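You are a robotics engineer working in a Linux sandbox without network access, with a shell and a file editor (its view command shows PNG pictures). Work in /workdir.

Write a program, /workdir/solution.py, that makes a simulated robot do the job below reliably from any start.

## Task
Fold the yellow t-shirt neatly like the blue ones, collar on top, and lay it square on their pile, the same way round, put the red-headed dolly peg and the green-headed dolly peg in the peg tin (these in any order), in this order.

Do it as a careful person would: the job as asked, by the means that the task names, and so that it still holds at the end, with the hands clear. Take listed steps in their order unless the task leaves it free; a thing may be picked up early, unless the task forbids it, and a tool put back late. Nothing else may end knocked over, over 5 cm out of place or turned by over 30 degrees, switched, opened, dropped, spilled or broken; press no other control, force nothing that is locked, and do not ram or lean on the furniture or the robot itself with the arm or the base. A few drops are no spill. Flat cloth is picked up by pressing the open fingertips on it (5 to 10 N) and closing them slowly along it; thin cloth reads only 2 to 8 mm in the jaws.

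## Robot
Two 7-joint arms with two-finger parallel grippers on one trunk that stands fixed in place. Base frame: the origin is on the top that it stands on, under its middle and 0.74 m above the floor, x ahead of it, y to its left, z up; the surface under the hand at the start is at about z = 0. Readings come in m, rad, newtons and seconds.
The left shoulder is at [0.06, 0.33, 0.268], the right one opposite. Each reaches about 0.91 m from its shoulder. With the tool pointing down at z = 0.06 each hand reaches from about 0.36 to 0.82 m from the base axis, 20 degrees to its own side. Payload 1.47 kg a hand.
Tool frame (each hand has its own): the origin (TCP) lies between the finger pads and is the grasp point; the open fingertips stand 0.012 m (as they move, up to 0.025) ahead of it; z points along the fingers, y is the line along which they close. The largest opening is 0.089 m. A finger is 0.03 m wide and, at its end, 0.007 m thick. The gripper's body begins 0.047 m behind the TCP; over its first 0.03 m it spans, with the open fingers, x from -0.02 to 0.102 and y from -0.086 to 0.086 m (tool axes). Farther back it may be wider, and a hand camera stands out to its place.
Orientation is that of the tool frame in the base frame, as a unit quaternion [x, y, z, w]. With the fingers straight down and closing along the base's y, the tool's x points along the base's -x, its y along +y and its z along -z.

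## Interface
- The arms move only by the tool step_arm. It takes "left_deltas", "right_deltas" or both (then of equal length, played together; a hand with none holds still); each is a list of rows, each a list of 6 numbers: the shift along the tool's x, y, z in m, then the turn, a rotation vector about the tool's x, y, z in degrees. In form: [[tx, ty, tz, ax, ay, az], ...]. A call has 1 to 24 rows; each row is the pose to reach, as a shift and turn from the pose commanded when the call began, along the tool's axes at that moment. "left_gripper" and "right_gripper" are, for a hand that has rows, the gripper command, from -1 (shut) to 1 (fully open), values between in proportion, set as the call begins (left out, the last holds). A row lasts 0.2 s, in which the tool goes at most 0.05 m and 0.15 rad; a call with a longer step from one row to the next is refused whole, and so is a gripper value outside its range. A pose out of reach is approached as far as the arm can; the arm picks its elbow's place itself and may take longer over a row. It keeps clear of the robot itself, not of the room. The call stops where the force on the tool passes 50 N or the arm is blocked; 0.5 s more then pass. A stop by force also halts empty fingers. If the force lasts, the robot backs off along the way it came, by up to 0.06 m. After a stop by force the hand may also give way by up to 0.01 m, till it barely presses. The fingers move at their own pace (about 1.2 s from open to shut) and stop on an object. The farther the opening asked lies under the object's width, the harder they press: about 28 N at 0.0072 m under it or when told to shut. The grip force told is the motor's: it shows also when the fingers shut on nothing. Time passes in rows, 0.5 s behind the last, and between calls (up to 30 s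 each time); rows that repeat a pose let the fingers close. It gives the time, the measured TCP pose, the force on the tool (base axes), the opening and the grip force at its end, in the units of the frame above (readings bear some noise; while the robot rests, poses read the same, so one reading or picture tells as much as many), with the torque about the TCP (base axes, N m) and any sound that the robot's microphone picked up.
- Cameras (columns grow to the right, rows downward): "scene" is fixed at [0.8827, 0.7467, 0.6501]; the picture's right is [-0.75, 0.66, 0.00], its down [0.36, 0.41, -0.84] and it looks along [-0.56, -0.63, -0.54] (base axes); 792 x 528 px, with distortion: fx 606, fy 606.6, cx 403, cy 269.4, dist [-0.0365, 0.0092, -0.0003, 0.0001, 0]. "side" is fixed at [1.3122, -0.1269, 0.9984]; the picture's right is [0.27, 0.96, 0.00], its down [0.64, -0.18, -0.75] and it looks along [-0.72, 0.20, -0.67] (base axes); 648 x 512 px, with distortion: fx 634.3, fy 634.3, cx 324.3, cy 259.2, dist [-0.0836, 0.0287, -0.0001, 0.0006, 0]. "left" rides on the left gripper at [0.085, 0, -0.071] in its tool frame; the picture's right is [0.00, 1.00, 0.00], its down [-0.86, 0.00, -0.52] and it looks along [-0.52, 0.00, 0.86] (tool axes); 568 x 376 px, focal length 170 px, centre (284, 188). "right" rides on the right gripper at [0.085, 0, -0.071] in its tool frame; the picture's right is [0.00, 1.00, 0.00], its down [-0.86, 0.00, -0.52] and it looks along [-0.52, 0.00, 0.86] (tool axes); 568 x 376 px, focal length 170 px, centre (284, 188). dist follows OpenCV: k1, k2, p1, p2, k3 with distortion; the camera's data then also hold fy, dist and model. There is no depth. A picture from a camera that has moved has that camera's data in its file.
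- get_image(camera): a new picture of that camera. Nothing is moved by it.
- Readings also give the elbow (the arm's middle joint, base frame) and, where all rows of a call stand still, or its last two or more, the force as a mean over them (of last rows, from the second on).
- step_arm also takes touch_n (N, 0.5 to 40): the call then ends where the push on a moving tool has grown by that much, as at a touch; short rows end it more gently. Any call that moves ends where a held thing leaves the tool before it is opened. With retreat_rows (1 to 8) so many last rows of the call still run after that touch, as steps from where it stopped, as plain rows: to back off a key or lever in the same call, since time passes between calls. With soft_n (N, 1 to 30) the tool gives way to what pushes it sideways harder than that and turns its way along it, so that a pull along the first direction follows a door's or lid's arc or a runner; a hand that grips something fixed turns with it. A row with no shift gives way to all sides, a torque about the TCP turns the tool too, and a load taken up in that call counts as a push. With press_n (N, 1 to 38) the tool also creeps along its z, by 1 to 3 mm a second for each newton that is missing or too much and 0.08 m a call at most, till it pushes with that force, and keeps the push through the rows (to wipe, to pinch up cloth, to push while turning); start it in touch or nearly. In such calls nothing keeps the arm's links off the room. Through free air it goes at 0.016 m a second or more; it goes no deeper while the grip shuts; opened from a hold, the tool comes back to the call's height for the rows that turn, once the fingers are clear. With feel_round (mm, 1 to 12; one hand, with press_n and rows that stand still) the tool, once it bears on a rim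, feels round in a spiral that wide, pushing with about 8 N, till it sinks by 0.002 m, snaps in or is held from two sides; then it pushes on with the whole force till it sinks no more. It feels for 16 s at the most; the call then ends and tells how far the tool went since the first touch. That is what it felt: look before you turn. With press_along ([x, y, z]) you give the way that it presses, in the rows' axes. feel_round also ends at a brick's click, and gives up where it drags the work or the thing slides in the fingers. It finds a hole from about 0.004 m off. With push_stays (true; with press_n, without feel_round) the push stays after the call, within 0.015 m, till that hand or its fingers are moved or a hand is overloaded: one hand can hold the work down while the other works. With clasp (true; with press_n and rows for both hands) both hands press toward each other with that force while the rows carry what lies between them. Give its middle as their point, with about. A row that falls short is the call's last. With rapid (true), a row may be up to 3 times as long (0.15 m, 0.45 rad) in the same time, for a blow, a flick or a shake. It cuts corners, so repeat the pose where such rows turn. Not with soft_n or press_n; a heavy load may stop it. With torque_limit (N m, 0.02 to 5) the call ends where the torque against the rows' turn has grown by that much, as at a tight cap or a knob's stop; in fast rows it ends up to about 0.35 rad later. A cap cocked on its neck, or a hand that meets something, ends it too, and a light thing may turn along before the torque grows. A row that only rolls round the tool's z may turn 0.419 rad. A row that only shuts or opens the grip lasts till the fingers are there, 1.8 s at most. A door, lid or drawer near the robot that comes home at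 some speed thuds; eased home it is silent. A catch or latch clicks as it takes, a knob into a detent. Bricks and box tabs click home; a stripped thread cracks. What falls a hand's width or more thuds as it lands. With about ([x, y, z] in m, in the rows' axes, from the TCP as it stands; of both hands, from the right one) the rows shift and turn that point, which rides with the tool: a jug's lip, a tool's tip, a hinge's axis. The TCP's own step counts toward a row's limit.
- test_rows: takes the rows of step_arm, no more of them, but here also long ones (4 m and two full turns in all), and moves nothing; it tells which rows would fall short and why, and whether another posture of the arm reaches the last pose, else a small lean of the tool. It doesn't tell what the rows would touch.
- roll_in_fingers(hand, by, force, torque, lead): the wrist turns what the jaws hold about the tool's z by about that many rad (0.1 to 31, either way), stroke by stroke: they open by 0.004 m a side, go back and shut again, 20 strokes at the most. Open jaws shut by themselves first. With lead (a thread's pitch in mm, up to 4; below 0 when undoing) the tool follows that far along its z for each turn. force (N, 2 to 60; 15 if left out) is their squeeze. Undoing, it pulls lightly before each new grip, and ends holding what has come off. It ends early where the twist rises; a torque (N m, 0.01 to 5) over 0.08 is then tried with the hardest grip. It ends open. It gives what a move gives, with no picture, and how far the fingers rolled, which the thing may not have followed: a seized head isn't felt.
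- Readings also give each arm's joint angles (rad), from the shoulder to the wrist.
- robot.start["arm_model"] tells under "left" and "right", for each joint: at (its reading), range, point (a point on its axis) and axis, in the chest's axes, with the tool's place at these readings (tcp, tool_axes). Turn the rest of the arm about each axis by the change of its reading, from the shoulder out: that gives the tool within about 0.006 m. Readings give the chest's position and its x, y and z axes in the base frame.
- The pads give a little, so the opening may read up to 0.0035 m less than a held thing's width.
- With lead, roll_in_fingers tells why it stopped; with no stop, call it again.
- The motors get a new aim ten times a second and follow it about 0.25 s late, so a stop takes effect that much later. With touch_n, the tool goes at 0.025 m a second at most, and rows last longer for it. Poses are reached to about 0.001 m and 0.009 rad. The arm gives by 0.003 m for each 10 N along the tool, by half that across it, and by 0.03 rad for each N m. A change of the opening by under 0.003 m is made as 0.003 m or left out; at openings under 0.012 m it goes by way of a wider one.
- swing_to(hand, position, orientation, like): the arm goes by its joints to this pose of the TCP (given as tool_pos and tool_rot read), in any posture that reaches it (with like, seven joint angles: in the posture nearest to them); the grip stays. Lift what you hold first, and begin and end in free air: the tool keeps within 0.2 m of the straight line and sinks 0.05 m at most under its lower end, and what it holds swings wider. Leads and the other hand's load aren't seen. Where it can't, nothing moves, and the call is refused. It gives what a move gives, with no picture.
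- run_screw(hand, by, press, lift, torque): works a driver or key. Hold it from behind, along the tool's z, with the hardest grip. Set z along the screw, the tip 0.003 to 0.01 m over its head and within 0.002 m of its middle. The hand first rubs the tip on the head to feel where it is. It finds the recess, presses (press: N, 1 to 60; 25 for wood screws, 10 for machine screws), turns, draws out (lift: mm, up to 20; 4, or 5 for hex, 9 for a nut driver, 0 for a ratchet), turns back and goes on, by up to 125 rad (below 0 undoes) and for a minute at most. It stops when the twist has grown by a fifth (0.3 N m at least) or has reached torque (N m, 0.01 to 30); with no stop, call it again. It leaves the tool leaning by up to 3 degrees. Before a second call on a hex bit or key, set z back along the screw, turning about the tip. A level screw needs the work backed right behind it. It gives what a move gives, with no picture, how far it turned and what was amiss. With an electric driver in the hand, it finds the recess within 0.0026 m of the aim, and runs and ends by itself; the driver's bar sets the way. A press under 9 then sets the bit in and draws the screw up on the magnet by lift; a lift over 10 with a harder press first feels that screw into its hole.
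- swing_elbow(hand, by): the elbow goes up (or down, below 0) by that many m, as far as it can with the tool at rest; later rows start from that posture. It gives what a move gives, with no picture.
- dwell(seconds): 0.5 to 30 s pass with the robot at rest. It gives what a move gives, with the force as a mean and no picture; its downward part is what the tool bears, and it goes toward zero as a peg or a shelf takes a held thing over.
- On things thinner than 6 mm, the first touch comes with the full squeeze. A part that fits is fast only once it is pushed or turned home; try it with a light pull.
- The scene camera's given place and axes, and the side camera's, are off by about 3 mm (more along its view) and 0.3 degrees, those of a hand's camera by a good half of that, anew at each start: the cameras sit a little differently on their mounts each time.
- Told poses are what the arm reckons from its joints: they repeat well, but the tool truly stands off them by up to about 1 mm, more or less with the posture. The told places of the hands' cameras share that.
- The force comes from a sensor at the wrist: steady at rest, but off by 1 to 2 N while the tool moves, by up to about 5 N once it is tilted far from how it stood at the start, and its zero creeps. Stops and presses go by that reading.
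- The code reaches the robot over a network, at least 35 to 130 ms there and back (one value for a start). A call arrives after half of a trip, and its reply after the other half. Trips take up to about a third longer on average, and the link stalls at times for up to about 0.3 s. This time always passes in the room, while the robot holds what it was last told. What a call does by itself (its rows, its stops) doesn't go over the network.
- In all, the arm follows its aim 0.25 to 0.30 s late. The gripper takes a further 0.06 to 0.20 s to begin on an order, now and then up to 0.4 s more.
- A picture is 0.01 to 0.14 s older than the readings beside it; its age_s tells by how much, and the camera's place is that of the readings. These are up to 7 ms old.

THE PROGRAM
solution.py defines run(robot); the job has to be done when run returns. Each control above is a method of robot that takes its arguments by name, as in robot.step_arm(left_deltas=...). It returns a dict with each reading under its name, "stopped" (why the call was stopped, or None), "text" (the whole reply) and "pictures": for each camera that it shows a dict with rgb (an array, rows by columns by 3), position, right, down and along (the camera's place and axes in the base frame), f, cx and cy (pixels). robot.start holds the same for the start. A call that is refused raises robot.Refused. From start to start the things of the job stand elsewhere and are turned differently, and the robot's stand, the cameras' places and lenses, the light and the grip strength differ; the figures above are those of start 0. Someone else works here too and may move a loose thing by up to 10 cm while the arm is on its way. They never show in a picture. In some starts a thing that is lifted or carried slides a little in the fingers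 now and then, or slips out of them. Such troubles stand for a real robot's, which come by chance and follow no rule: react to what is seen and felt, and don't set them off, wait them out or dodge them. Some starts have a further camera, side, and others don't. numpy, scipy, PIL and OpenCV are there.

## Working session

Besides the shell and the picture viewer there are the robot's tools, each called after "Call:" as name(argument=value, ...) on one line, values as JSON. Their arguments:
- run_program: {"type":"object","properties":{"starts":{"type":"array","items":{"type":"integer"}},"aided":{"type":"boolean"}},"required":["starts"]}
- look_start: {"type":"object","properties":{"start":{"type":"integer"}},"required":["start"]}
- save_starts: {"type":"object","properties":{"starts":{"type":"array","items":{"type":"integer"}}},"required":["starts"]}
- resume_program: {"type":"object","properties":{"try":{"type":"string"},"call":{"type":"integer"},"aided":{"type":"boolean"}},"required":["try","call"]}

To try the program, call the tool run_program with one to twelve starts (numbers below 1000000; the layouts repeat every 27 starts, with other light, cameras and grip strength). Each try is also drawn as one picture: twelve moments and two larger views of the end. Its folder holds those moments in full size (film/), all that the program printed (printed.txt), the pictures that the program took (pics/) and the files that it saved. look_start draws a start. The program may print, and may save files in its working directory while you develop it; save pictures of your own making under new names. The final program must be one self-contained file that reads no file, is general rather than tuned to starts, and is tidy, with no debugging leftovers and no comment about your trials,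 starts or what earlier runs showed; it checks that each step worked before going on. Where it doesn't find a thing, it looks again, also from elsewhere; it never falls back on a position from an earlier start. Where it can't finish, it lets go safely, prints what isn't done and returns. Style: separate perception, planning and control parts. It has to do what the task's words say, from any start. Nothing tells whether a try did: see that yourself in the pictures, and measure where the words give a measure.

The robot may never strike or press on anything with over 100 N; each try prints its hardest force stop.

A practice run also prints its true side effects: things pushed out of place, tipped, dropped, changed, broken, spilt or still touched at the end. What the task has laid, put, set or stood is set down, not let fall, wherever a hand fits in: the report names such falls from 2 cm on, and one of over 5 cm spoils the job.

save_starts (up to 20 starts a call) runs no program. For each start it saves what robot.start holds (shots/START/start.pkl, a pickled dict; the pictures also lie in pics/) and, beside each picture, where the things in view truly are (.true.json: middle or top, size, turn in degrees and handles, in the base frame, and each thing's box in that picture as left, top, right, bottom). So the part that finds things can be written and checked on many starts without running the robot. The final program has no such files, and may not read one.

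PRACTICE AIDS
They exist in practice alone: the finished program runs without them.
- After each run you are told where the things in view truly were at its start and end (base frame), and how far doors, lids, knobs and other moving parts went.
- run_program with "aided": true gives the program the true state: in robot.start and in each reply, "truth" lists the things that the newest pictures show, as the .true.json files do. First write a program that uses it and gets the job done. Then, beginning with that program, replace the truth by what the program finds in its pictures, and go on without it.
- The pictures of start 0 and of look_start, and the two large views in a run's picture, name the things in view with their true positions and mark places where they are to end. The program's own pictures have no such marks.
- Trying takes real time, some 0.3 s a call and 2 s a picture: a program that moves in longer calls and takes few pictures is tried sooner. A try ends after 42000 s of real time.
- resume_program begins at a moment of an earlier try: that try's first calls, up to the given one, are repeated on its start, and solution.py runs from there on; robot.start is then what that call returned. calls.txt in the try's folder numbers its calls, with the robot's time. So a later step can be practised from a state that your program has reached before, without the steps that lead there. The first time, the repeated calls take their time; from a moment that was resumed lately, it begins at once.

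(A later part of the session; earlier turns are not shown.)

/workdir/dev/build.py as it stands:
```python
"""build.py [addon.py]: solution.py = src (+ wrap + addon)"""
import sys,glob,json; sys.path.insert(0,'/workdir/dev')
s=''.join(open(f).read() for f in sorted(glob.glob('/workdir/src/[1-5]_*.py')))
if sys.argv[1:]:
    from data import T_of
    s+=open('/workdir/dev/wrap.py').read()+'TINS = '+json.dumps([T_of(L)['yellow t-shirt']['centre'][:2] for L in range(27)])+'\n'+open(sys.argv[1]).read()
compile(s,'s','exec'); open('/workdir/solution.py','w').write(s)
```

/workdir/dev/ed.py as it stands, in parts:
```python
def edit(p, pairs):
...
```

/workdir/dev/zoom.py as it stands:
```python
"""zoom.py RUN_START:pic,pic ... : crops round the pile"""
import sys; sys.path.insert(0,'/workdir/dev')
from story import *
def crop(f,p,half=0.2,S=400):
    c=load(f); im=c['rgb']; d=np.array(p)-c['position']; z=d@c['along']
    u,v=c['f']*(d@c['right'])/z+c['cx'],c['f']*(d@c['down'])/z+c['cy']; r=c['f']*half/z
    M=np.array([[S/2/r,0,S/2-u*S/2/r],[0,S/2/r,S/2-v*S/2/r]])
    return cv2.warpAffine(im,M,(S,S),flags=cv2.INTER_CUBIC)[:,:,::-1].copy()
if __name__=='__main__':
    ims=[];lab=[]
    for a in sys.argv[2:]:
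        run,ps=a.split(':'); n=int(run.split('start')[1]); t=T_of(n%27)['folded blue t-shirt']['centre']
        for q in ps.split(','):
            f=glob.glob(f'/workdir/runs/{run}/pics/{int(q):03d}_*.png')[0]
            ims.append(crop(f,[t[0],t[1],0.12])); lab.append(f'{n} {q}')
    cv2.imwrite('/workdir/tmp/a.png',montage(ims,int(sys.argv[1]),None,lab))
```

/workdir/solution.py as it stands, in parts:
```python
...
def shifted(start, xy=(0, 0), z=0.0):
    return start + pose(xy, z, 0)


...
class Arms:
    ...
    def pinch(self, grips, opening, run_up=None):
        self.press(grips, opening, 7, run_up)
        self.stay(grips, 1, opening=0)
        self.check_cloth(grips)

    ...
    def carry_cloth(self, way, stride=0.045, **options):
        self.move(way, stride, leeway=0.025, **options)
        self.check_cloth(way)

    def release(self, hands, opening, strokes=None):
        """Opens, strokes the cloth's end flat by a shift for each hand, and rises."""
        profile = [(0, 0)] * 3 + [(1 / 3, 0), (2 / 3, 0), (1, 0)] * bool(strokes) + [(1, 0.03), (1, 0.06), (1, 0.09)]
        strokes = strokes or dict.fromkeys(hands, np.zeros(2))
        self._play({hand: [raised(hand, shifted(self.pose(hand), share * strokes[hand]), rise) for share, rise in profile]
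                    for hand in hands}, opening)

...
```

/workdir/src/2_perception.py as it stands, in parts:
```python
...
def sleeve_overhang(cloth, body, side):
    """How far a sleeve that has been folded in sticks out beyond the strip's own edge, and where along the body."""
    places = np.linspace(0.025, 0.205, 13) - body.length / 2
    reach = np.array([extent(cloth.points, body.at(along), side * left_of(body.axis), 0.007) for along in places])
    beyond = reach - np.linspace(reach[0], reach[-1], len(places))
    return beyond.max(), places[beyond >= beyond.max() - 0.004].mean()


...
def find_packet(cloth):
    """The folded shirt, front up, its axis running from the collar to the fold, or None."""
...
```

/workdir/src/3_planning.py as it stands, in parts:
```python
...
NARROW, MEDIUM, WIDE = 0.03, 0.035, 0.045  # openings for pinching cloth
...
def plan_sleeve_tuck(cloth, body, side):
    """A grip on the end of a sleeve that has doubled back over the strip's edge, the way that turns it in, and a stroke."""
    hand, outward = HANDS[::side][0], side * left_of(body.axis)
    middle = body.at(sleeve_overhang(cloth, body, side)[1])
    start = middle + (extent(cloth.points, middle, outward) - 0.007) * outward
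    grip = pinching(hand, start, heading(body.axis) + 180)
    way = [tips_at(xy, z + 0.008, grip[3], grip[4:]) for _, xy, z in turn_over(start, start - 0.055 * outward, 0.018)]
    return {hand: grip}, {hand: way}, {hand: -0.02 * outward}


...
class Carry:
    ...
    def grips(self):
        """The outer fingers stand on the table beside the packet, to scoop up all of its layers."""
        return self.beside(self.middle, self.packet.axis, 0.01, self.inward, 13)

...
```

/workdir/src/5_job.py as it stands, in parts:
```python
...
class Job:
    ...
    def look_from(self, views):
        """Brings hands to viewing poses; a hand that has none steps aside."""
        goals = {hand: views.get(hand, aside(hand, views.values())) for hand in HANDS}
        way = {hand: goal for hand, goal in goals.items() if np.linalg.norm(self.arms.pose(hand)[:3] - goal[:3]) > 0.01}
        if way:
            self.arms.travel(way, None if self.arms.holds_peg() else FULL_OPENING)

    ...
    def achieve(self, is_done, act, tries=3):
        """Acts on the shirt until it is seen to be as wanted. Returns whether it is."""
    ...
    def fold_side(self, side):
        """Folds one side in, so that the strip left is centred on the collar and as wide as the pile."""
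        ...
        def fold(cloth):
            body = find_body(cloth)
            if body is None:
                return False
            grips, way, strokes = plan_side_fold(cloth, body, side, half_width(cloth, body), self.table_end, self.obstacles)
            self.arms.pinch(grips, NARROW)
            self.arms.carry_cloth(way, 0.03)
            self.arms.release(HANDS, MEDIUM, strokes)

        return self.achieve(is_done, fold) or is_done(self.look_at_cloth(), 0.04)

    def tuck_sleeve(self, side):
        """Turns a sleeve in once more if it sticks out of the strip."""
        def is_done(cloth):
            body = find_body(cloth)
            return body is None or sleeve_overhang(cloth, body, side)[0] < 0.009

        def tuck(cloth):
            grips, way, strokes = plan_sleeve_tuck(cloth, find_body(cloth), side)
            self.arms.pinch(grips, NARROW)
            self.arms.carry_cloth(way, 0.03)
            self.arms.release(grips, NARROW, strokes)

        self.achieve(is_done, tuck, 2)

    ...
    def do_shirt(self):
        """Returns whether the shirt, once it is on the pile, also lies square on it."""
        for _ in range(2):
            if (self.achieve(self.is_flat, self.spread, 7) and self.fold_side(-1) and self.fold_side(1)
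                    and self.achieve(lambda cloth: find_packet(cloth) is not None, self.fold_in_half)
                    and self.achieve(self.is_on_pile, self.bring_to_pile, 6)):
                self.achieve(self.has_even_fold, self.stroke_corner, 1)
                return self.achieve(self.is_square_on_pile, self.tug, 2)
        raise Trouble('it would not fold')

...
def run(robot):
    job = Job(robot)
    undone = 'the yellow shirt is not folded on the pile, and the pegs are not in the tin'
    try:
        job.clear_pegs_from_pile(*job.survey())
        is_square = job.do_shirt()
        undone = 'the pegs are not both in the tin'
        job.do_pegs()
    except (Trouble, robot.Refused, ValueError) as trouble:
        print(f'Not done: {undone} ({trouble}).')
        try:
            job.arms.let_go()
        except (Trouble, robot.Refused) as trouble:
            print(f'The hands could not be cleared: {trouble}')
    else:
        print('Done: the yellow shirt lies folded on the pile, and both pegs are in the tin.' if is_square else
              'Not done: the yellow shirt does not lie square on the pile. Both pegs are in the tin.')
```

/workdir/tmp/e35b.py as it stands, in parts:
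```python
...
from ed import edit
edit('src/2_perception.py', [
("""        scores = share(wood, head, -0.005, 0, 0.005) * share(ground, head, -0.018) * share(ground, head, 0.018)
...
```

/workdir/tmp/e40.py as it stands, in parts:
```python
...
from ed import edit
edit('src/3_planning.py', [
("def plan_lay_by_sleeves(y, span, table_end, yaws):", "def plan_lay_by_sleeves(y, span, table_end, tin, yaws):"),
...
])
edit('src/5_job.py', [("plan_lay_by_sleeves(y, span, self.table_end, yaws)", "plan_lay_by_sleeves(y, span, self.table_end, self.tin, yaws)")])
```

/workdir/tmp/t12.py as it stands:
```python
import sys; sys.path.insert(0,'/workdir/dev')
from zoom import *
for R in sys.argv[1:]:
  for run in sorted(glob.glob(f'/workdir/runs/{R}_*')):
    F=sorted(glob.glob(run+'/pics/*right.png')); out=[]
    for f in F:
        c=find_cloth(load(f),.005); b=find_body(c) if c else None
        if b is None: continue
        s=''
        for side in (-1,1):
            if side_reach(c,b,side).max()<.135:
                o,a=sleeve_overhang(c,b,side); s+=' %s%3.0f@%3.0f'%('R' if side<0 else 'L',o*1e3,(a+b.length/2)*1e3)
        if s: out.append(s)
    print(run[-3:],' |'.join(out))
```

View /workdir/tmp/a.png

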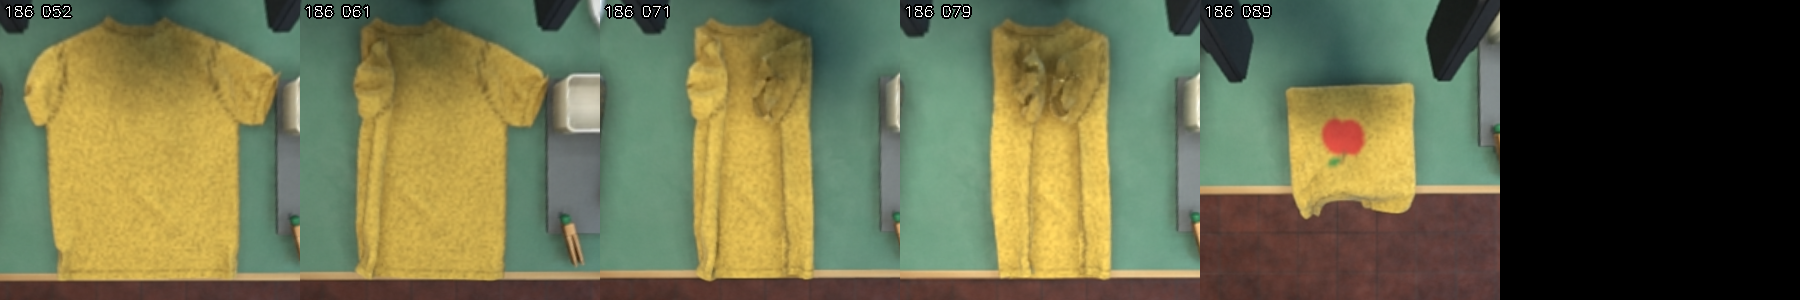

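```bash
cd /workdir && python3 - <<'EOF'
import sys; sys.path.insert(0,'dev')
from ed import edit
edit('src/2_perception.py',[('np.linspace(0.025, 0.205, 13)','np.linspace(0.035, 0.2, 12)')])
edit('src/3_planning.py',[('''    """A grip on the end of a sleeve that has doubled back over the strip's edge, the way that turns it in, and a stroke."""''','''    """A grip on a sleeve that has doubled back over the strip's edge, the way that turns it in, and the stroke after it."""''')])
edit('src/5_job.py',[('''        """Turns a sleeve in once more if it sticks out of the strip."""''','''        """Turns a sleeve in once more if it sticks out of the strip. Returns whether it is inside."""'''),
('''            self.arms.pinch(grips, NARROW)
            self.arms.carry_cloth(way, 0.03)
            self.arms.release(grips, NARROW, strokes)

        self.achieve(is_done, tuck, 2)
''','''            self.look_from({hand: shifted(grip, z=0.15) for hand, grip in grips.items()})
            self.arms.pinch(grips, NARROW)
            self.arms.carry_cloth(way, 0.03)
            self.arms.release(grips, NARROW, strokes)

        return self.achieve(is_done, tuck, 2)
'''),
('''        """Returns whether the shirt, once it is on the pile, also lies square on it."""
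        for _ in range(2):
            if (self.achieve(self.is_flat, self.spread, 7) and self.fold_side(-1) and self.fold_side(1)
                    and self.achieve(lambda cloth: find_packet(cloth) is not None, self.fold_in_half)
                    and self.achieve(self.is_on_pile, self.bring_to_pile, 6)):
                self.achieve(self.has_even_fold, self.stroke_corner, 1)
                return self.achieve(self.is_square_on_pile, self.tug, 2)
''','''        """Returns whether the shirt, once it is on the pile, is also neat and lies square on it."""
        for _ in range(2):
            if not (self.achieve(self.is_flat, self.spread, 7) and self.fold_side(-1) and self.fold_side(1)):
                continue
            tucked = [self.tuck_sleeve(side) for side in (-1, 1)]
            if (self.achieve(lambda cloth: find_packet(cloth) is not None, self.fold_in_half)
                    and self.achieve(self.is_on_pile, self.bring_to_pile, 6)):
                self.achieve(self.has_even_fold, self.stroke_corner, 1)
                return self.achieve(self.is_square_on_pile, self.tug, 2) and all(tucked)
'''),
('is_square = job.do_shirt()','is_neat = job.do_shirt()'),
("""in the tin.' if is_square else
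              'Not done: the yellow shirt does not lie square on the pile.""","""in the tin.' if is_neat else
              'Not done: the yellow shirt does not lie neat and square on the pile.""")])
EOF
python3 dev/build.py && python3 tmp/t12.py 033 035 040 041 042 | awk '{print $1, $(NF-5),$(NF-4),$(NF-3),$(NF-2),$(NF-1),$NF}' | column -c 200; python3 -m pyflakes solution.py 2>/dev/null; diff solution.py sol_040.py
```

```text
276,283d275
< def sleeve_overhang(cloth, body, side):
<     """How far a sleeve that has been folded in sticks out beyond the strip's own edge, and where along the body."""
<     places = np.linspace(0.035, 0.2, 12) - body.length / 2
<     reach = np.array([extent(cloth.points, body.at(along), side * left_of(body.axis), 0.007) for along in places])
<     beyond = reach - np.linspace(reach[0], reach[-1], len(places))
<     return beyond.max(), places[beyond >= beyond.max() - 0.004].mean()
< 
< 
649,658d640
< def plan_sleeve_tuck(cloth, body, side):
<     """A grip on a sleeve that has doubled back over the strip's edge, the way that turns it in, and the stroke after it."""
<     hand, outward = HANDS[::side][0], side * left_of(body.axis)
<     middle = body.at(sleeve_overhang(cloth, body, side)[1])
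<     start = middle + (extent(cloth.points, middle, outward) - 0.007) * outward
<     grip = pinching(hand, start, heading(body.axis) + 180)
<     way = [tips_at(xy, z + 0.008, grip[3], grip[4:]) for _, xy, z in turn_over(start, start - 0.055 * outward, 0.018)]
<     return {hand: grip}, {hand: way}, {hand: -0.02 * outward}
< 
< 
1198,1212d1179
<     def tuck_sleeve(self, side):
<         """Turns a sleeve in once more if it sticks out of the strip. Returns whether it is inside."""
<         def is_done(cloth):
<             body = find_body(cloth)
<             return body is None or sleeve_overhang(cloth, body, side)[0] < 0.009
< 
<         def tuck(cloth):
<             grips, way, strokes = plan_sleeve_tuck(cloth, find_body(cloth), side)
<             self.look_from({hand: shifted(grip, z=0.15) for hand, grip in grips.items()})
<             self.arms.pinch(grips, NARROW)
<             self.arms.carry_cloth(way, 0.03)
<             self.arms.release(grips, NARROW, strokes)
< 
<         return self.achieve(is_done, tuck, 2)
< 
1299c1266
<         """Returns whether the shirt, once it is on the pile, is also neat and lies square on it."""
---
>         """Returns whether the shirt, once it is on the pile, also lies square on it."""
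1301,1304c1268,1269
<             if not (self.achieve(self.is_flat, self.spread, 7) and self.fold_side(-1) and self.fold_side(1)):
<                 continue
<             tucked = [self.tuck_sleeve(side) for side in (-1, 1)]
<             if (self.achieve(lambda cloth: find_packet(cloth) is not None, self.fold_in_half)
---
>             if (self.achieve(self.is_flat, self.spread, 7) and self.fold_side(-1) and self.fold_side(1)
>                     and self.achieve(lambda cloth: find_packet(cloth) is not None, self.fold_in_half)
1307c1272
<                 return self.achieve(self.is_square_on_pile, self.tug, 2) and all(tucked)
---
>                 return self.achieve(self.is_square_on_pile, self.tug, 2)
1453c1418
<         is_neat = job.do_shirt()
---
>         is_square = job.do_shirt()
1463,1464c1428,1429
<         print('Done: the yellow shirt lies folded on the pile, and both pegs are in the tin.' if is_neat else
<               'Not done: the yellow shirt does not lie neat and square on the pile. Both pegs are in the tin.')
---
>         print('Done: the yellow shirt lies folded on the pile, and both pegs are in the tin.' if is_square else
>               'Not done: the yellow shirt does not lie square on the pile. Both pegs are in the tin.')bash: column: command not found
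```

```bash
cd /workdir && python3 tmp/t12.py 033 035 040 041 042 | awk -F'|' '{split($1,a," "); printf "%s:%s ; ", a[1], $NF} END {print ""}' | tr -s ' '; cp solution.py sol_043.py; cp -r src src_043
```

```text
135: R 2@118 L 0@118 ; 136: R 1@118 L 2@118 ; 137: R 3@118 L 5@103 ; 138: R 0@118 L 0@118 ; 139: R 2@118 L 4@ 95 ; 140: R 15@132 L 1@118 ; 141: R 1@118 L 0@118 ; 142: R 0@118 L 2@118 ; 143: R 1@118 L 3@114 ; 144: R 3@103 L 2@113 ; 145: R 3@103 L 3@ 95 ; 146: R 2@118 L 1@118 ; 147: R 8@ 80 L 5@113 ; 148: R 0@118 L 1@118 ; 149: R 1@114 L 1@118 ; 150: R 2@118 L 1@118 ; 151: R 1@118 L 3@118 ; 152: R 3@118 L 2@112 ; 153: R 3@112 L 2@118 ; 154: R 2@118 L 2@118 ; 155: R 0@118 L 0@118 ; 156: R 2@118 L 2@118 ; 157: R 0@118 L 0@118 ; 159: R 1@118 L 1@118 ; 158: R 0@118 L 2@118 ; 160: R 4@110 L 1@105 ; 161: R 1@118 L 5@ 95 ; 162: R 0@118 L 1@118 ; 164: R 4@ 95 L 0@118 ; 165: R 2@118 L 1@118 ; 167: R 0@118 L 2@116 ; 169: R 3@100 L 1@118 ; 173: R 2@118 L 3@113 ; 178: R 0@118 L 1@118 ; 180: R 2@118 L 2@118 ; 186: R 10@103 L 0@118 ; 186: R 16@103 L 3@118 ; 186: R 0@115 L 2@118 ; 
```

```bash
cd /workdir && sed -i 's/sleeve_overhang(cloth, body, side)\[0\] < 0.009/sleeve_overhang(cloth, body, side)[0] < 0.008/' src/5_job.py && python3 dev/build.py && cp solution.py sol_043.py && rm -rf src_043 && cp -r src src_043 && grep -c "0.008" solution.py
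```

```text
9
```

Call:
run_program(starts=[191,194,200,205,207,213,189,192,196,212,163,166])

```text
start 191: the program ran to its end; ended at 211 s after 110 calls; force stops 0; side effects: none; picture: runs/043_start191/film.png
truly, at the start (base frame, m): yellow t-shirt middle [0.242, -0.102, 0.032], its own corners (two of the hem, then the upper outer ends) [[0.243, -0.023, 0.001], [0.246, -0.096, 0.001], [0.14, -0.145, 0.001], [0.323, -0.052, 0.001]], the middle of its top edge [0.214, -0.185, 0.005], 21% lying open; red-headed dolly peg middle [0.369, 0.268, 0.016], turned -71.0 degrees; peg tin top [0.292, 0.255, 0.012], turned 90.0 degrees; green-headed dolly peg middle [0.457, 0.231, 0.016], turned 38.0 degrees; peg tin middle [0.292, 0.255, 0.031], turned 90.0 degrees; peg board middle [0.37, 0.255, 0.004], turned 90.0 degrees; folded blue t-shirt middle [0.393, 0.456, 0.039], turned 87.0 degrees; folded blue t-shirt middle [0.395, 0.467, 0.018], turned 85.0 degrees; linen board middle [0.395, 0.46, 0.004], turned 86.0 degrees
truly, at the end (base frame, m): yellow t-shirt middle [0.402, 0.462, 0.064], its own corners (two of the hem, then the upper outer ends) [[0.332, 0.434, 0.059], [0.34, 0.485, 0.059], [0.394, 0.51, 0.066], [0.386, 0.426, 0.068]], the middle of its top edge [0.289, 0.469, 0.051], 27% lying open; red-headed dolly peg middle [0.306, 0.254, 0.02], turned -91.0 degrees; peg tin top [0.291, 0.255, 0.012], turned 90.0 degrees; green-headed dolly peg middle [0.278, 0.254, 0.02], turned 90.0 degrees; peg tin middle [0.291, 0.255, 0.031], turned 90.0 degrees; peg board middle [0.37, 0.255, 0.004], turned 90.0 degrees; folded blue t-shirt middle [0.393, 0.456, 0.039], turned 87.0 degrees; ironing basket middle [0.384, -0.399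, 0.04], turned 165.0 degrees; folded blue t-shirt middle [0.395, 0.467, 0.018], turned 85.0 degrees; linen board middle [0.395, 0.46, 0.004], turned 86.0 degrees
Done: the yellow shirt lies folded on the pile, and both pegs are in the tin.

start 194: the program ran to its end; ended at 209 s after 102 calls; force stops 0; side effects: none; picture: runs/043_start194/film.png
truly, at the start (base frame, m): yellow t-shirt middle [0.242, -0.19, 0.032], its own corners (two of the hem, then the upper outer ends) [[0.264, -0.113, 0.001], [0.247, -0.185, 0.001], [0.131, -0.203, 0.001], [0.333, -0.164, 0.001]], the middle of its top edge [0.192, -0.261, 0.005], 21% lying open; red-headed dolly peg middle [0.438, 0.195, 0.016], turned -62.0 degrees; peg tin top [0.292, 0.255, 0.012], turned 90.0 degrees; green-headed dolly peg middle [0.409, 0.266, 0.016], turned -175.0 degrees; folded blue t-shirt middle [0.398, 0.452, 0.039], turned 93.0 degrees; folded blue t-shirt middle [0.398, 0.459, 0.018], turned 90.0 degrees; linen board middle [0.399, 0.457, 0.004], turned 92.0 degrees; peg board middle [0.37, 0.255, 0.004], turned 90.0 degrees; peg tin middle [0.292, 0.255, 0.031], turned 90.0 degrees; ironing basket middle [0.343, -0.408, 0.04], turned 174.0 degrees
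truly, at the end (base frame, m): yellow t-shirt middle [0.41, 0.456, 0.064], its own corners (two of the hem, then the upper outer ends) [[0.35, 0.431, 0.06], [0.348, 0.477, 0.059], [0.397, 0.491, 0.061], [0.388, 0.415, 0.063]], the middle of its top edge [0.293, 0.454, 0.051], 27% lying open; red-headed dolly peg middle [0.31, 0.255, 0.02], turned -89.0 degrees; peg tin top [0.294, 0.255, 0.012], turned 90.0 degrees; green-headed dolly peg middle [0.283, 0.254, 0.02], turned 90.0 degrees; peg tin middle [0.294, 0.255, 0.031], turned 90.0 degrees; peg board middle [0.37, 0.255, 0.004], turned 90.0 degrees; folded blue t-shirt middle [0.398, 0.452, 0.039], turned 93.0 degrees; ironing basket middle [0.343, -0.408, 0.04], turned 174.0 degrees; folded blue t-shirt middle [0.398, 0.459, 0.018], turned 90.0 degrees; linen board middle [0.399, 0.457, 0.004], turned 92.0 degrees
Done: the yellow shirt lies folded on the pile, and both pegs are in the tin.

start 200: the program ran to its end; ended at 206 s after 110 calls; force stops 0; side effects: none; picture: runs/043_start200/film.png
truly, at the start (base frame, m): yellow t-shirt middle [0.202, -0.002, 0.032], its own corners (two of the hem, then the upper outer ends) [[0.187, 0.077, 0.001], [0.204, 0.006, 0.001], [0.109, -0.063, 0.001], [0.271, 0.063, 0.001]], the middle of its top edge [0.19, -0.088, 0.005], 20% lying open; red-headed dolly peg middle [0.393, 0.326, 0.016], turned 120.0 degrees; peg tin top [0.299, 0.337, 0.012], turned 94.0 degrees; green-headed dolly peg middle [0.502, 0.308, 0.016], turned 135.0 degrees; peg tin middle [0.299, 0.337, 0.031], turned 94.0 degrees; folded blue t-shirt middle [0.366, 0.56, 0.039], turned 88.0 degrees; peg board middle [0.377, 0.342, 0.004], turned 94.0 degrees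; folded blue t-shirt middle [0.368, 0.571, 0.018], turned 85.0 degrees; linen board middle [0.368, 0.565, 0.004], turned 86.0 degrees
truly, at the end (base frame, m): yellow t-shirt middle [0.382, 0.557, 0.065], its own corners (two of the hem, then the upper outer ends) [[0.31, 0.547, 0.053], [0.327, 0.577, 0.058], [0.365, 0.59, 0.059], [0.37, 0.531, 0.07]], the middle of its top edge [0.261, 0.558, 0.051], 28% lying open; red-headed dolly peg middle [0.316, 0.335, 0.02], turned 94.0 degrees; peg tin top [0.3, 0.337, 0.012], turned 94.0 degrees; green-headed dolly peg middle [0.287, 0.331, 0.02], turned 94.0 degrees; peg tin middle [0.3, 0.337, 0.031], turned 94.0 degrees; peg board middle [0.377, 0.342, 0.004], turned 94.0 degrees; ironing basket middle [0.322, -0.345, 0.04], turned 173.0 degrees; folded blue t-shirt middle [0.366, 0.56, 0.039], turned 88.0 degrees; folded blue t-shirt middle [0.368, 0.571, 0.018], turned 85.0 degrees; linen board middle [0.368, 0.565, 0.004], turned 86.0 degrees
Done: the yellow shirt lies folded on the pile, and both pegs are in the tin.

start 205: the program ran to its end; ended at 213 s after 106 calls; force stops 0; side effects: none; picture: runs/043_start205/film.png
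truly, at the start (base frame, m): yellow t-shirt middle [0.233, -0.073, 0.032], its own corners (two of the hem, then the upper outer ends) [[0.211, 0.004, 0.001], [0.235, -0.065, 0.001], [0.147, -0.143, 0.001], [0.296, -0.002, 0.001]], the middle of its top edge [0.229, -0.16, 0.005], 20% lying open; red-headed dolly peg middle [0.439, 0.276, 0.016], turned 177.0 degrees; peg tin top [0.304, 0.322, 0.012], turned 99.0 degrees; green-headed dolly peg middle [0.401, 0.363, 0.016], turned -116.0 degrees; folded blue t-shirt middle [0.425, 0.556, 0.039], turned 94.0 degrees; folded blue t-shirt middle [0.423, 0.562, 0.018], turned 92.0 degrees; linen board middle [0.426, 0.561, 0.004], turned 93.0 degrees; peg tin middle [0.304, 0.322, 0.031], turned 99.0 degrees; peg board middle [0.381, 0.333, 0.004], turned 99.0 degrees
truly, at the end (base frame, m): yellow t-shirt middle [0.43, 0.555, 0.065], its own corners (two of the hem, then the upper outer ends) [[0.361, 0.54, 0.063], [0.357, 0.57, 0.06], [0.419, 0.604, 0.068], [0.425, 0.517, 0.071]], the middle of its top edge [0.32, 0.563, 0.051], 25% lying open; red-headed dolly peg middle [0.318, 0.325, 0.02], turned 98.0 degrees; peg tin top [0.303, 0.322, 0.012], turned 98.0 degrees; green-headed dolly peg middle [0.29, 0.317, 0.02], turned -83.0 degrees; peg tin middle [0.303, 0.322, 0.031], turned 98.0 degrees; peg board middle [0.381, 0.333, 0.004], turned 99.0 degrees; ironing basket middle [0.358, -0.332, 0.04], turned 167.0 degrees; folded blue t-shirt middle [0.425, 0.554, 0.039], turned 95.0 degrees; folded blue t-shirt middle [0.423, 0.561, 0.018], turned 92.0 degrees; linen board middle [0.426, 0.561, 0.004], turned 93.0 degrees
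Done: the yellow shirt lies folded on the pile, and both pegs are in the tin.

start 207: the program ran to its end; ended at 235 s after 119 calls; force stops 0; side effects: none; picture: runs/043_start207/film.png
truly, at the start (base frame, m): yellow t-shirt middle [0.27, -0.176, 0.032], its own corners (two of the hem, then the upper outer ends) [[0.263, -0.097, 0.001], [0.274, -0.17, 0.001], [0.173, -0.23, 0.001], [0.345, -0.118, 0.001]], the middle of its top edge [0.251, -0.261, 0.005], 21% lying open; red-headed dolly peg middle [0.372, 0.274, 0.016], turned -92.0 degrees; peg tin top [0.295, 0.23, 0.012], turned 93.0 degrees; green-headed dolly peg middle [0.496, 0.18, 0.016], turned -137.0 degrees; peg tin middle [0.295, 0.23, 0.031], turned 93.0 degrees; peg board middle [0.373, 0.234, 0.004], turned 93.0 degrees; folded blue t-shirt middle [0.369, 0.46, 0.039], turned 91.0 degrees; folded blue t-shirt middle [0.369, 0.469, 0.018], turned 89.0 degrees; linen board middle [0.37, 0.465, 0.004], turned 90.0 degrees; ironing basket middle [0.333, -0.418, 0.04], turned 172.0 degrees
truly, at the end (base frame, m): yellow t-shirt middle [0.382, 0.453, 0.064], its own corners (two of the hem, then the upper outer ends) [[0.3, 0.446, 0.065], [0.303, 0.49, 0.058], [0.383, 0.487, 0.065], [0.384, 0.394, 0.067]], the middle of its top edge [0.27, 0.457, 0.051], 27% lying open; red-headed dolly peg middle [0.315, 0.226, 0.02], turned -86.0 degrees; peg tin top [0.297, 0.23, 0.012], turned 93.0 degrees; green-headed dolly peg middle [0.288, 0.226, 0.02], turned -86.0 degrees; peg tin middle [0.297, 0.23, 0.031], turned 93.0 degrees; peg board middle [0.373, 0.234, 0.004], turned 93.0 degrees; ironing basket middle [0.333, -0.418, 0.04], turned 172.0 degrees; folded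 blue t-shirt middle [0.369, 0.46, 0.039], turned 91.0 degrees; folded blue t-shirt middle [0.369, 0.469, 0.018], turned 89.0 degrees; linen board middle [0.37, 0.465, 0.004], turned 90.0 degrees
Done: the yellow shirt lies folded on the pile, and both pegs are in the tin.

start 213: the program ran to its end; ended at 218 s after 110 calls; force stops 0; side effects: none; picture: runs/043_start213/film.png
truly, at the start (base frame, m): yellow t-shirt middle [0.18, -0.033, 0.032], its own corners (two of the hem, then the upper outer ends) [[0.184, 0.047, 0.001], [0.184, -0.027, 0.001], [0.075, -0.071, 0.001], [0.263, 0.013, 0.001]], the middle of its top edge [0.148, -0.114, 0.005], 21% lying open; red-headed dolly peg middle [0.36, 0.306, 0.016], turned 163.0 degrees; peg tin top [0.242, 0.265, 0.012], turned 90.0 degrees; green-headed dolly peg middle [0.457, 0.23, 0.015], turned -161.0 degrees; peg tin middle [0.242, 0.265, 0.031], turned 90.0 degrees; peg board middle [0.32, 0.265, 0.004], turned 90.0 degrees; folded blue t-shirt middle [0.329, 0.502, 0.039], turned 92.0 degrees; folded blue t-shirt middle [0.33, 0.51, 0.018], turned 90.0 degrees; linen board middle [0.33, 0.507, 0.004], turned 91.0 degrees
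truly, at the end (base frame, m): yellow t-shirt middle [0.338, 0.507, 0.063], its own corners (two of the hem, then the upper outer ends) [[0.265, 0.454, 0.058], [0.274, 0.52, 0.059], [0.279, 0.551, 0.058], [0.311, 0.506, 0.056]], the middle of its top edge [0.225, 0.508, 0.051], 28% lying open; red-headed dolly peg middle [0.26, 0.262, 0.02], turned 91.0 degrees; peg tin top [0.247, 0.265, 0.012], turned 90.0 degrees; green-headed dolly peg middle [0.236, 0.263, 0.02], turned 88.0 degrees; peg tin middle [0.247, 0.265, 0.031], turned 90.0 degrees; peg board middle [0.32, 0.265, 0.004], turned 90.0 degrees; ironing basket middle [0.313, -0.388, 0.04], turned 172.0 degrees; folded blue t-shirt middle [0.329, 0.502, 0.039], turned 92.0 degrees; folded blue t-shirt middle [0.33, 0.51, 0.018], turned 90.0 degrees; linen board middle [0.33, 0.507, 0.004], turned 91.0 degrees
Done: the yellow shirt lies folded on the pile, and both pegs are in the tin.

start 189: the program ran to its end; ended at 200 s after 106 calls; force stops 0; side effects: none; picture: runs/043_start189/film.png
truly, at the start (base frame, m): yellow t-shirt middle [0.316, -0.126, 0.032], its own corners (two of the hem, then the upper outer ends) [[0.299, -0.049, 0.001], [0.318, -0.119, 0.001], [0.225, -0.19, 0.001], [0.384, -0.06, 0.001]], the middle of its top edge [0.306, -0.213, 0.005], 21% lying open; red-headed dolly peg middle [0.562, 0.356, 0.016], turned 39.0 degrees; peg tin top [0.442, 0.305, 0.012], turned 90.0 degrees; green-headed dolly peg middle [0.612, 0.286, 0.016], turned 4.0 degrees; peg tin middle [0.442, 0.305, 0.031], turned 90.0 degrees; peg board middle [0.52, 0.305, 0.004], turned 90.0 degrees; folded blue t-shirt middle [0.519, 0.51, 0.039], turned 91.0 degrees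; folded blue t-shirt middle [0.52, 0.518, 0.018], turned 89.0 degrees; linen board middle [0.52, 0.515, 0.004], turned 90.0 degrees
truly, at the end (base frame, m): yellow t-shirt middle [0.511, 0.503, 0.065], its own corners (two of the hem, then the upper outer ends) [[0.437, 0.479, 0.063], [0.44, 0.534, 0.061], [0.48, 0.54, 0.064], [0.517, 0.441, 0.06]], the middle of its top edge [0.401, 0.492, 0.051], 27% lying open; red-headed dolly peg middle [0.455, 0.306, 0.02], turned 90.0 degrees; peg tin top [0.44, 0.305, 0.012], turned 90.0 degrees; green-headed dolly peg middle [0.426, 0.307, 0.02], turned -90.0 degrees; peg tin middle [0.44, 0.305, 0.031], turned 90.0 degrees; peg board middle [0.52, 0.305, 0.004], turned 90.0 degrees; folded blue t-shirt middle [0.515, 0.501, 0.039], turned 95.0 degrees; folded blue t-shirt middle [0.513, 0.506, 0.018], turned 93.0 degrees; ironing basket middle [0.478, -0.379, 0.04], turned -171.0 degrees; linen board middle [0.52, 0.515, 0.004], turned 90.0 degrees
Done: the yellow shirt lies folded on the pile, and both pegs are in the tin.

start 192: the program ran to its end; ended at 245 s after 122 calls; force stops 0; side effects: none; picture: runs/043_start192/film.png
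truly, at the start (base frame, m): yellow t-shirt middle [0.316, -0.238, 0.032], its own corners (two of the hem, then the upper outer ends) [[0.298, -0.161, 0.001], [0.318, -0.23, 0.001], [0.226, -0.304, 0.001], [0.383, -0.171, 0.001]], the middle of its top edge [0.307, -0.325, 0.005], 21% lying open; red-headed dolly peg middle [0.571, 0.29, 0.008], turned 6.0 degrees; peg tin top [0.442, 0.205, 0.012], turned 90.0 degrees; green-headed dolly peg middle [0.651, 0.165, 0.016], turned 178.0 degrees; peg tin middle [0.442, 0.205, 0.031], turned 90.0 degrees; peg board middle [0.52, 0.205, 0.004], turned 90.0 degrees; folded blue t-shirt middle [0.519, 0.41, 0.039], turned 91.0 degrees; folded blue t-shirt middle [0.52, 0.418, 0.018], turned 89.0 degrees; linen board middle [0.52, 0.415, 0.004], turned 90.0 degrees
truly, at the end (base frame, m): yellow t-shirt middle [0.527, 0.412, 0.065], its own corners (two of the hem, then the upper outer ends) [[0.456, 0.408, 0.063], [0.462, 0.465, 0.062], [0.518, 0.441, 0.063], [0.516, 0.362, 0.062]], the middle of its top edge [0.413, 0.404, 0.051], 28% lying open; red-headed dolly peg middle [0.463, 0.202, 0.02], turned -92.0 degrees; peg tin top [0.443, 0.205, 0.012], turned 90.0 degrees; green-headed dolly peg middle [0.43, 0.201, 0.02], turned 90.0 degrees; peg tin middle [0.443, 0.205, 0.031], turned 90.0 degrees; peg board middle [0.52, 0.205, 0.004], turned 90.0 degrees; folded blue t-shirt middle [0.519, 0.41, 0.039], turned 91.0 degrees; folded blue t-shirt middle [0.52, 0.418, 0.018], turned 89.0 degrees; linen board middle [0.52, 0.415, 0.004], turned 90.0 degrees; ironing basket middle [0.56, -0.489, 0.04], turned -177.0 degrees
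Done: the yellow shirt lies folded on the pile, and both pegs are in the tin.

start 196: the program ran to its end; ended at 232 s after 120 calls; force stops 0; side effects: none; picture: runs/043_start196/film.png
truly, at the start (base frame, m): yellow t-shirt middle [0.433, -0.224, 0.032], its own corners (two of the hem, then the upper outer ends) [[0.401, -0.151, 0.001], [0.434, -0.217, 0.001], [0.357, -0.306, 0.001], [0.486, -0.145, 0.001]], the middle of its top edge [0.441, -0.311, 0.005], 21% lying open; red-headed dolly peg middle [0.536, 0.162, 0.016], turned 115.0 degrees; peg tin top [0.442, 0.205, 0.012], turned 90.0 degrees; green-headed dolly peg middle [0.647, 0.122, 0.014], turned 92.0 degrees; peg tin middle [0.442, 0.205, 0.031], turned 90.0 degrees; peg board middle [0.52, 0.205, 0.004], turned 90.0 degrees; folded blue t-shirt middle [0.567, 0.405, 0.039], turned 94.0 degrees; folded blue t-shirt middle [0.565, 0.411, 0.018], turned 92.0 degrees; linen board middle [0.568, 0.41, 0.004], turned 93.0 degrees; ironing basket middle [0.501, -0.476, 0.04], turned 178.0 degrees
truly, at the end (base frame, m): yellow t-shirt middle [0.575, 0.406, 0.064], its own corners (two of the hem, then the upper outer ends) [[0.504, 0.352, 0.058], [0.514, 0.422, 0.059], [0.552, 0.432, 0.063], [0.555, 0.372, 0.056]], the middle of its top edge [0.466, 0.402, 0.051], 28% lying open; red-headed dolly peg middle [0.456, 0.206, 0.02], turned 91.0 degrees; peg tin top [0.442, 0.205, 0.012], turned 90.0 degrees; green-headed dolly peg middle [0.428, 0.208, 0.02], turned 90.0 degrees; peg tin middle [0.442, 0.205, 0.031], turned 90.0 degrees; peg board middle [0.52, 0.205, 0.004], turned 90.0 degrees; folded blue t-shirt middle [0.567, 0.405, 0.039], turned 94.0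 degrees; folded blue t-shirt middle [0.565, 0.411, 0.018], turned 92.0 degrees; linen board middle [0.568, 0.41, 0.004], turned 93.0 degrees; ironing basket middle [0.501, -0.476, 0.04], turned 178.0 degrees
A try with the green peg failed: it is not in the jaws
Done: the yellow shirt lies folded on the pile, and both pegs are in the tin.

start 212: the program ran to its end; ended at 250 s after 123 calls; force stops 1, the hardest at 50 N; side effects: none; picture: runs/043_start212/film.png
truly, at the start (base frame, m): yellow t-shirt middle [0.337, -0.196, 0.032], its own corners (two of the hem, then the upper outer ends) [[0.367, -0.122, 0.001], [0.343, -0.192, 0.001], [0.226, -0.2, 0.001], [0.43, -0.179, 0.001]], the middle of its top edge [0.281, -0.263, 0.005], 20% lying open; red-headed dolly peg middle [0.589, 0.267, 0.016], turned 21.0 degrees; peg tin top [0.442, 0.205, 0.012], turned 90.0 degrees; green-headed dolly peg middle [0.608, 0.18, 0.016], turned -87.0 degrees; peg tin middle [0.442, 0.205, 0.031], turned 90.0 degrees; peg board middle [0.52, 0.205, 0.004], turned 90.0 degrees; ironing basket middle [0.526, -0.473, 0.04], turned -169.0 degrees; folded blue t-shirt middle [0.519, 0.41, 0.039], turned 91.0 degrees; folded blue t-shirt middle [0.52, 0.419, 0.018], turned 89.0 degrees
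truly, at the end (base frame, m): yellow t-shirt middle [0.529, 0.408, 0.064], its own corners (two of the hem, then the upper outer ends) [[0.459, 0.387, 0.058], [0.458, 0.438, 0.058], [0.523, 0.422, 0.057], [0.524, 0.364, 0.061]], the middle of its top edge [0.414, 0.404, 0.051], 28% lying open; red-headed dolly peg middle [0.427, 0.201, 0.02], turned -90.0 degrees; peg tin top [0.441, 0.205, 0.012], turned 90.0 degrees; green-headed dolly peg middle [0.455, 0.201, 0.02], turned -90.0 degrees; peg tin middle [0.441, 0.205, 0.031], turned 90.0 degrees; peg board middle [0.52, 0.205, 0.004], turned 90.0 degrees; folded blue t-shirt middle [0.519, 0.41, 0.039], turned 91.0 degrees; folded blue t-shirt middle [0.519, 0.419, 0.018], turned 89.0 degrees; linen board middle [0.52, 0.415, 0.004], turned 90.0 degrees; ironing basket middle [0.526, -0.473, 0.04], turned -169.0 degrees
A try with the red peg failed: it is not in the jaws
Done: the yellow shirt lies folded on the pile, and both pegs are in the tin.

start 163: the program ran to its end; ended at 209 s after 103 calls; force stops 0; side effects: none; picture: runs/043_start163/film.png
truly, at the start (base frame, m): yellow t-shirt middle [0.424, -0.191, 0.032], its own corners (two of the hem, then the upper outer ends) [[0.439, -0.113, 0.001], [0.429, -0.185, 0.001], [0.316, -0.215, 0.001], [0.513, -0.156, 0.001]], the middle of its top edge [0.382, -0.267, 0.005], 21% lying open; red-headed dolly peg middle [0.565, 0.193, 0.016], turned -98.0 degrees; peg tin top [0.451, 0.176, 0.012], turned 88.0 degrees; green-headed dolly peg middle [0.656, 0.233, 0.016], turned -29.0 degrees; peg tin middle [0.451, 0.176, 0.031], turned 88.0 degrees; peg board middle [0.529, 0.174, 0.004], turned 88.0 degrees; folded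 blue t-shirt middle [0.519, 0.41, 0.039], turned 91.0 degrees; folded blue t-shirt middle [0.52, 0.419, 0.018], turned 89.0 degrees; linen board middle [0.52, 0.415, 0.004], turned 90.0 degrees
truly, at the end (base frame, m): yellow t-shirt middle [0.527, 0.412, 0.064], its own corners (two of the hem, then the upper outer ends) [[0.445, 0.375, 0.057], [0.452, 0.438, 0.058], [0.512, 0.446, 0.063], [0.526, 0.37, 0.069]], the middle of its top edge [0.411, 0.414, 0.051], 27% lying open; red-headed dolly peg middle [0.468, 0.176, 0.02], turned -93.0 degrees; peg tin top [0.452, 0.176, 0.012], turned 88.0 degrees; green-headed dolly peg middle [0.439, 0.178, 0.02], turned -92.0 degrees; peg tin middle [0.452, 0.176, 0.031], turned 88.0 degrees; peg board middle [0.529, 0.174, 0.004], turned 88.0 degrees; folded blue t-shirt middle [0.519, 0.41, 0.039], turned 91.0 degrees; folded blue t-shirt middle [0.519, 0.419, 0.018], turned 89.0 degrees; linen board middle [0.52, 0.415, 0.004], turned 90.0 degrees; ironing basket middle [0.539, -0.485, 0.04], turned 164.0 degrees
Done: the yellow shirt lies folded on the pile, and both pegs are in the tin.

start 166: the program ran to its end; ended at 202 s after 104 calls; force stops 0; side effects: none; picture: runs/043_start166/film.png
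truly, at the start (base frame, m): yellow t-shirt middle [0.345, -0.257, 0.032], its own corners (two of the hem, then the upper outer ends) [[0.357, -0.178, 0.001], [0.349, -0.251, 0.001], [0.237, -0.284, 0.001], [0.432, -0.219, 0.001]], the middle of its top edge [0.304, -0.334, 0.005], 21% lying open; red-headed dolly peg middle [0.548, 0.221, 0.016], turned 79.0 degrees; peg tin top [0.444, 0.193, 0.012], turned 91.0 degrees; green-headed dolly peg middle [0.605, 0.111, 0.008], turned 14.0 degrees; peg tin middle [0.444, 0.193, 0.031], turned 91.0 degrees; peg board middle [0.522, 0.195, 0.004], turned 91.0 degrees; folded blue t-shirt middle [0.519, 0.41, 0.039], turned 91.0 degrees; folded blue t-shirt middle [0.52, 0.419, 0.018], turned 89.0 degrees; linen board middle [0.52, 0.415, 0.004], turned 90.0 degrees
truly, at the end (base frame, m): yellow t-shirt middle [0.529, 0.41, 0.063], its own corners (two of the hem, then the upper outer ends) [[0.458, 0.365, 0.057], [0.451, 0.435, 0.06], [0.523, 0.414, 0.068], [0.526, 0.351, 0.064]], the middle of its top edge [0.413, 0.411, 0.051], 28% lying open; red-headed dolly peg middle [0.458, 0.194, 0.02], turned 92.0 degrees; peg tin top [0.444, 0.193, 0.012], turned 92.0 degrees; green-headed dolly peg middle [0.431, 0.195, 0.02], turned -88.0 degrees; peg tin middle [0.444, 0.193, 0.031], turned 92.0 degrees; peg board middle [0.522, 0.196, 0.004], turned 92.0 degrees; folded blue t-shirt middle [0.519, 0.41, 0.039], turned 91.0 degrees; folded blue t-shirt middle [0.519, 0.419, 0.018], turned 89.0 degrees; linen board middle [0.52, 0.415, 0.004], turned 90.0 degrees; ironing basket middle [0.538, -0.481, 0.04], turned -164.0 degrees
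Done: the yellow shirt lies folded on the pile, and both pegs are in the tin.
```

```bash
cd /workdir && python3 dev/final.py 043; python3 tmp/t5.py 043; python3 tmp/t12.py 043
```

```text
163 x -110..108 y -91..94 packet L212 W181 turn -2
166 x -106..109 y -91..100 packet L211 W186 turn 2
189 x -125..89 y -100..88 packet L205 W183 turn 1
191 x -110..108 y -84..102 packet L214 W184 turn 1
192 x -108..112 y -90..98 packet L216 W185 turn -0
194 x -109..114 y -89..97 packet L216 W181 turn -0
196 x -106..111 y -97..101 packet L211 W196 turn 1
200 x -105..124 y -99..92 packet L221 W185 turn -1
205 x -108..94 y -92..85 packet L195 W171 turn 2
207 x -100..111 y -96..85 packet L206 W175 turn -3
212 x -110..110 y -97..94 packet L215 W188 turn -0
213 x -103..115 y -96..99 packet L215 W193 turn -0
163 | L216 W181 top 225 | L217 W181 top 227 | on pile top 223  ends -116 107 len 223 | blue -104 115 found c0 L226
166 | L217 W182 top 226 | L216 W184 top 228 | on pile top 226  ends -114 109 len 222 | blue -106 113 found c-1 L225
189 | L214 W186 top 223 | L216 W186 top 225 | on pile top 213  ends -132 89 len 221 | blue -106 115 found c-0 L227
191 | L217 W185 top 228 | L213 W187 top 223 | on pile top 226  ends -117 108 len 225 | blue -108 114 found c-1 L228
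192 | L221 W188 top 229 | L220 W190 top 228 | on pile top 229  ends -114 111 len 226 | blue -106 116 found c1 L227
194 | L225 W181 top 238 | L227 W181 top 240 | on pile top 237  ends -117 115 len 232 | blue -105 118 found c1 L230
196 | L219 W197 top 231 | L221 W196 top 232 | on pile top 228  ends -114 111 len 225 | blue -104 115 found c0 L226
200 | L217 W183 top 229 | L218 W184 top 232 | on pile top 233  ends -112 123 len 235 | blue -104 118 found c3 L228
205 | L215 W176 top 225 | L213 W177 top 224 | on pile top 212  ends -116 94 len 210 | blue -108 112 found c-2 L224
207 | L211 W176 top 221 | L211 W179 top 224 | on pile top 218  ends -108 111 len 219 | blue -106 115 found c-0 L226
212 | L222 W185 top 225 | L220 W183 top 226 | on pile top 226  ends -118 110 len 228 | blue -106 115 found c-0 L227
213 | L216 W197 top 229 | L215 W196 top 231 | on pile top 230  ends -110 115 len 226 | blue -105 118 found c2 L229
163  R  2@115 | R  0@118 L  4@106
166  R  6@ 88 | R  5@ 95 L  1@103
189  R  2@118 | R  3@118 L  3@115
191  R  3@100 | R  4@ 88 L  1@115
192  R  3@118 | R  4@118 L  2@115
194  R  2@115 | R  1@115 L  0@118
196  R  2@118 | R  2@118 L  1@118
200  R  2@118 | R  4@118 L  2@118
205  R  1@110 | R  0@118 L  1@118
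207  R  1@118 | R  3@118 L  2@118
212  R  5@110 | R  5@103 L  0@118
213  R  0@118 | R  0@118 L  3@114
```

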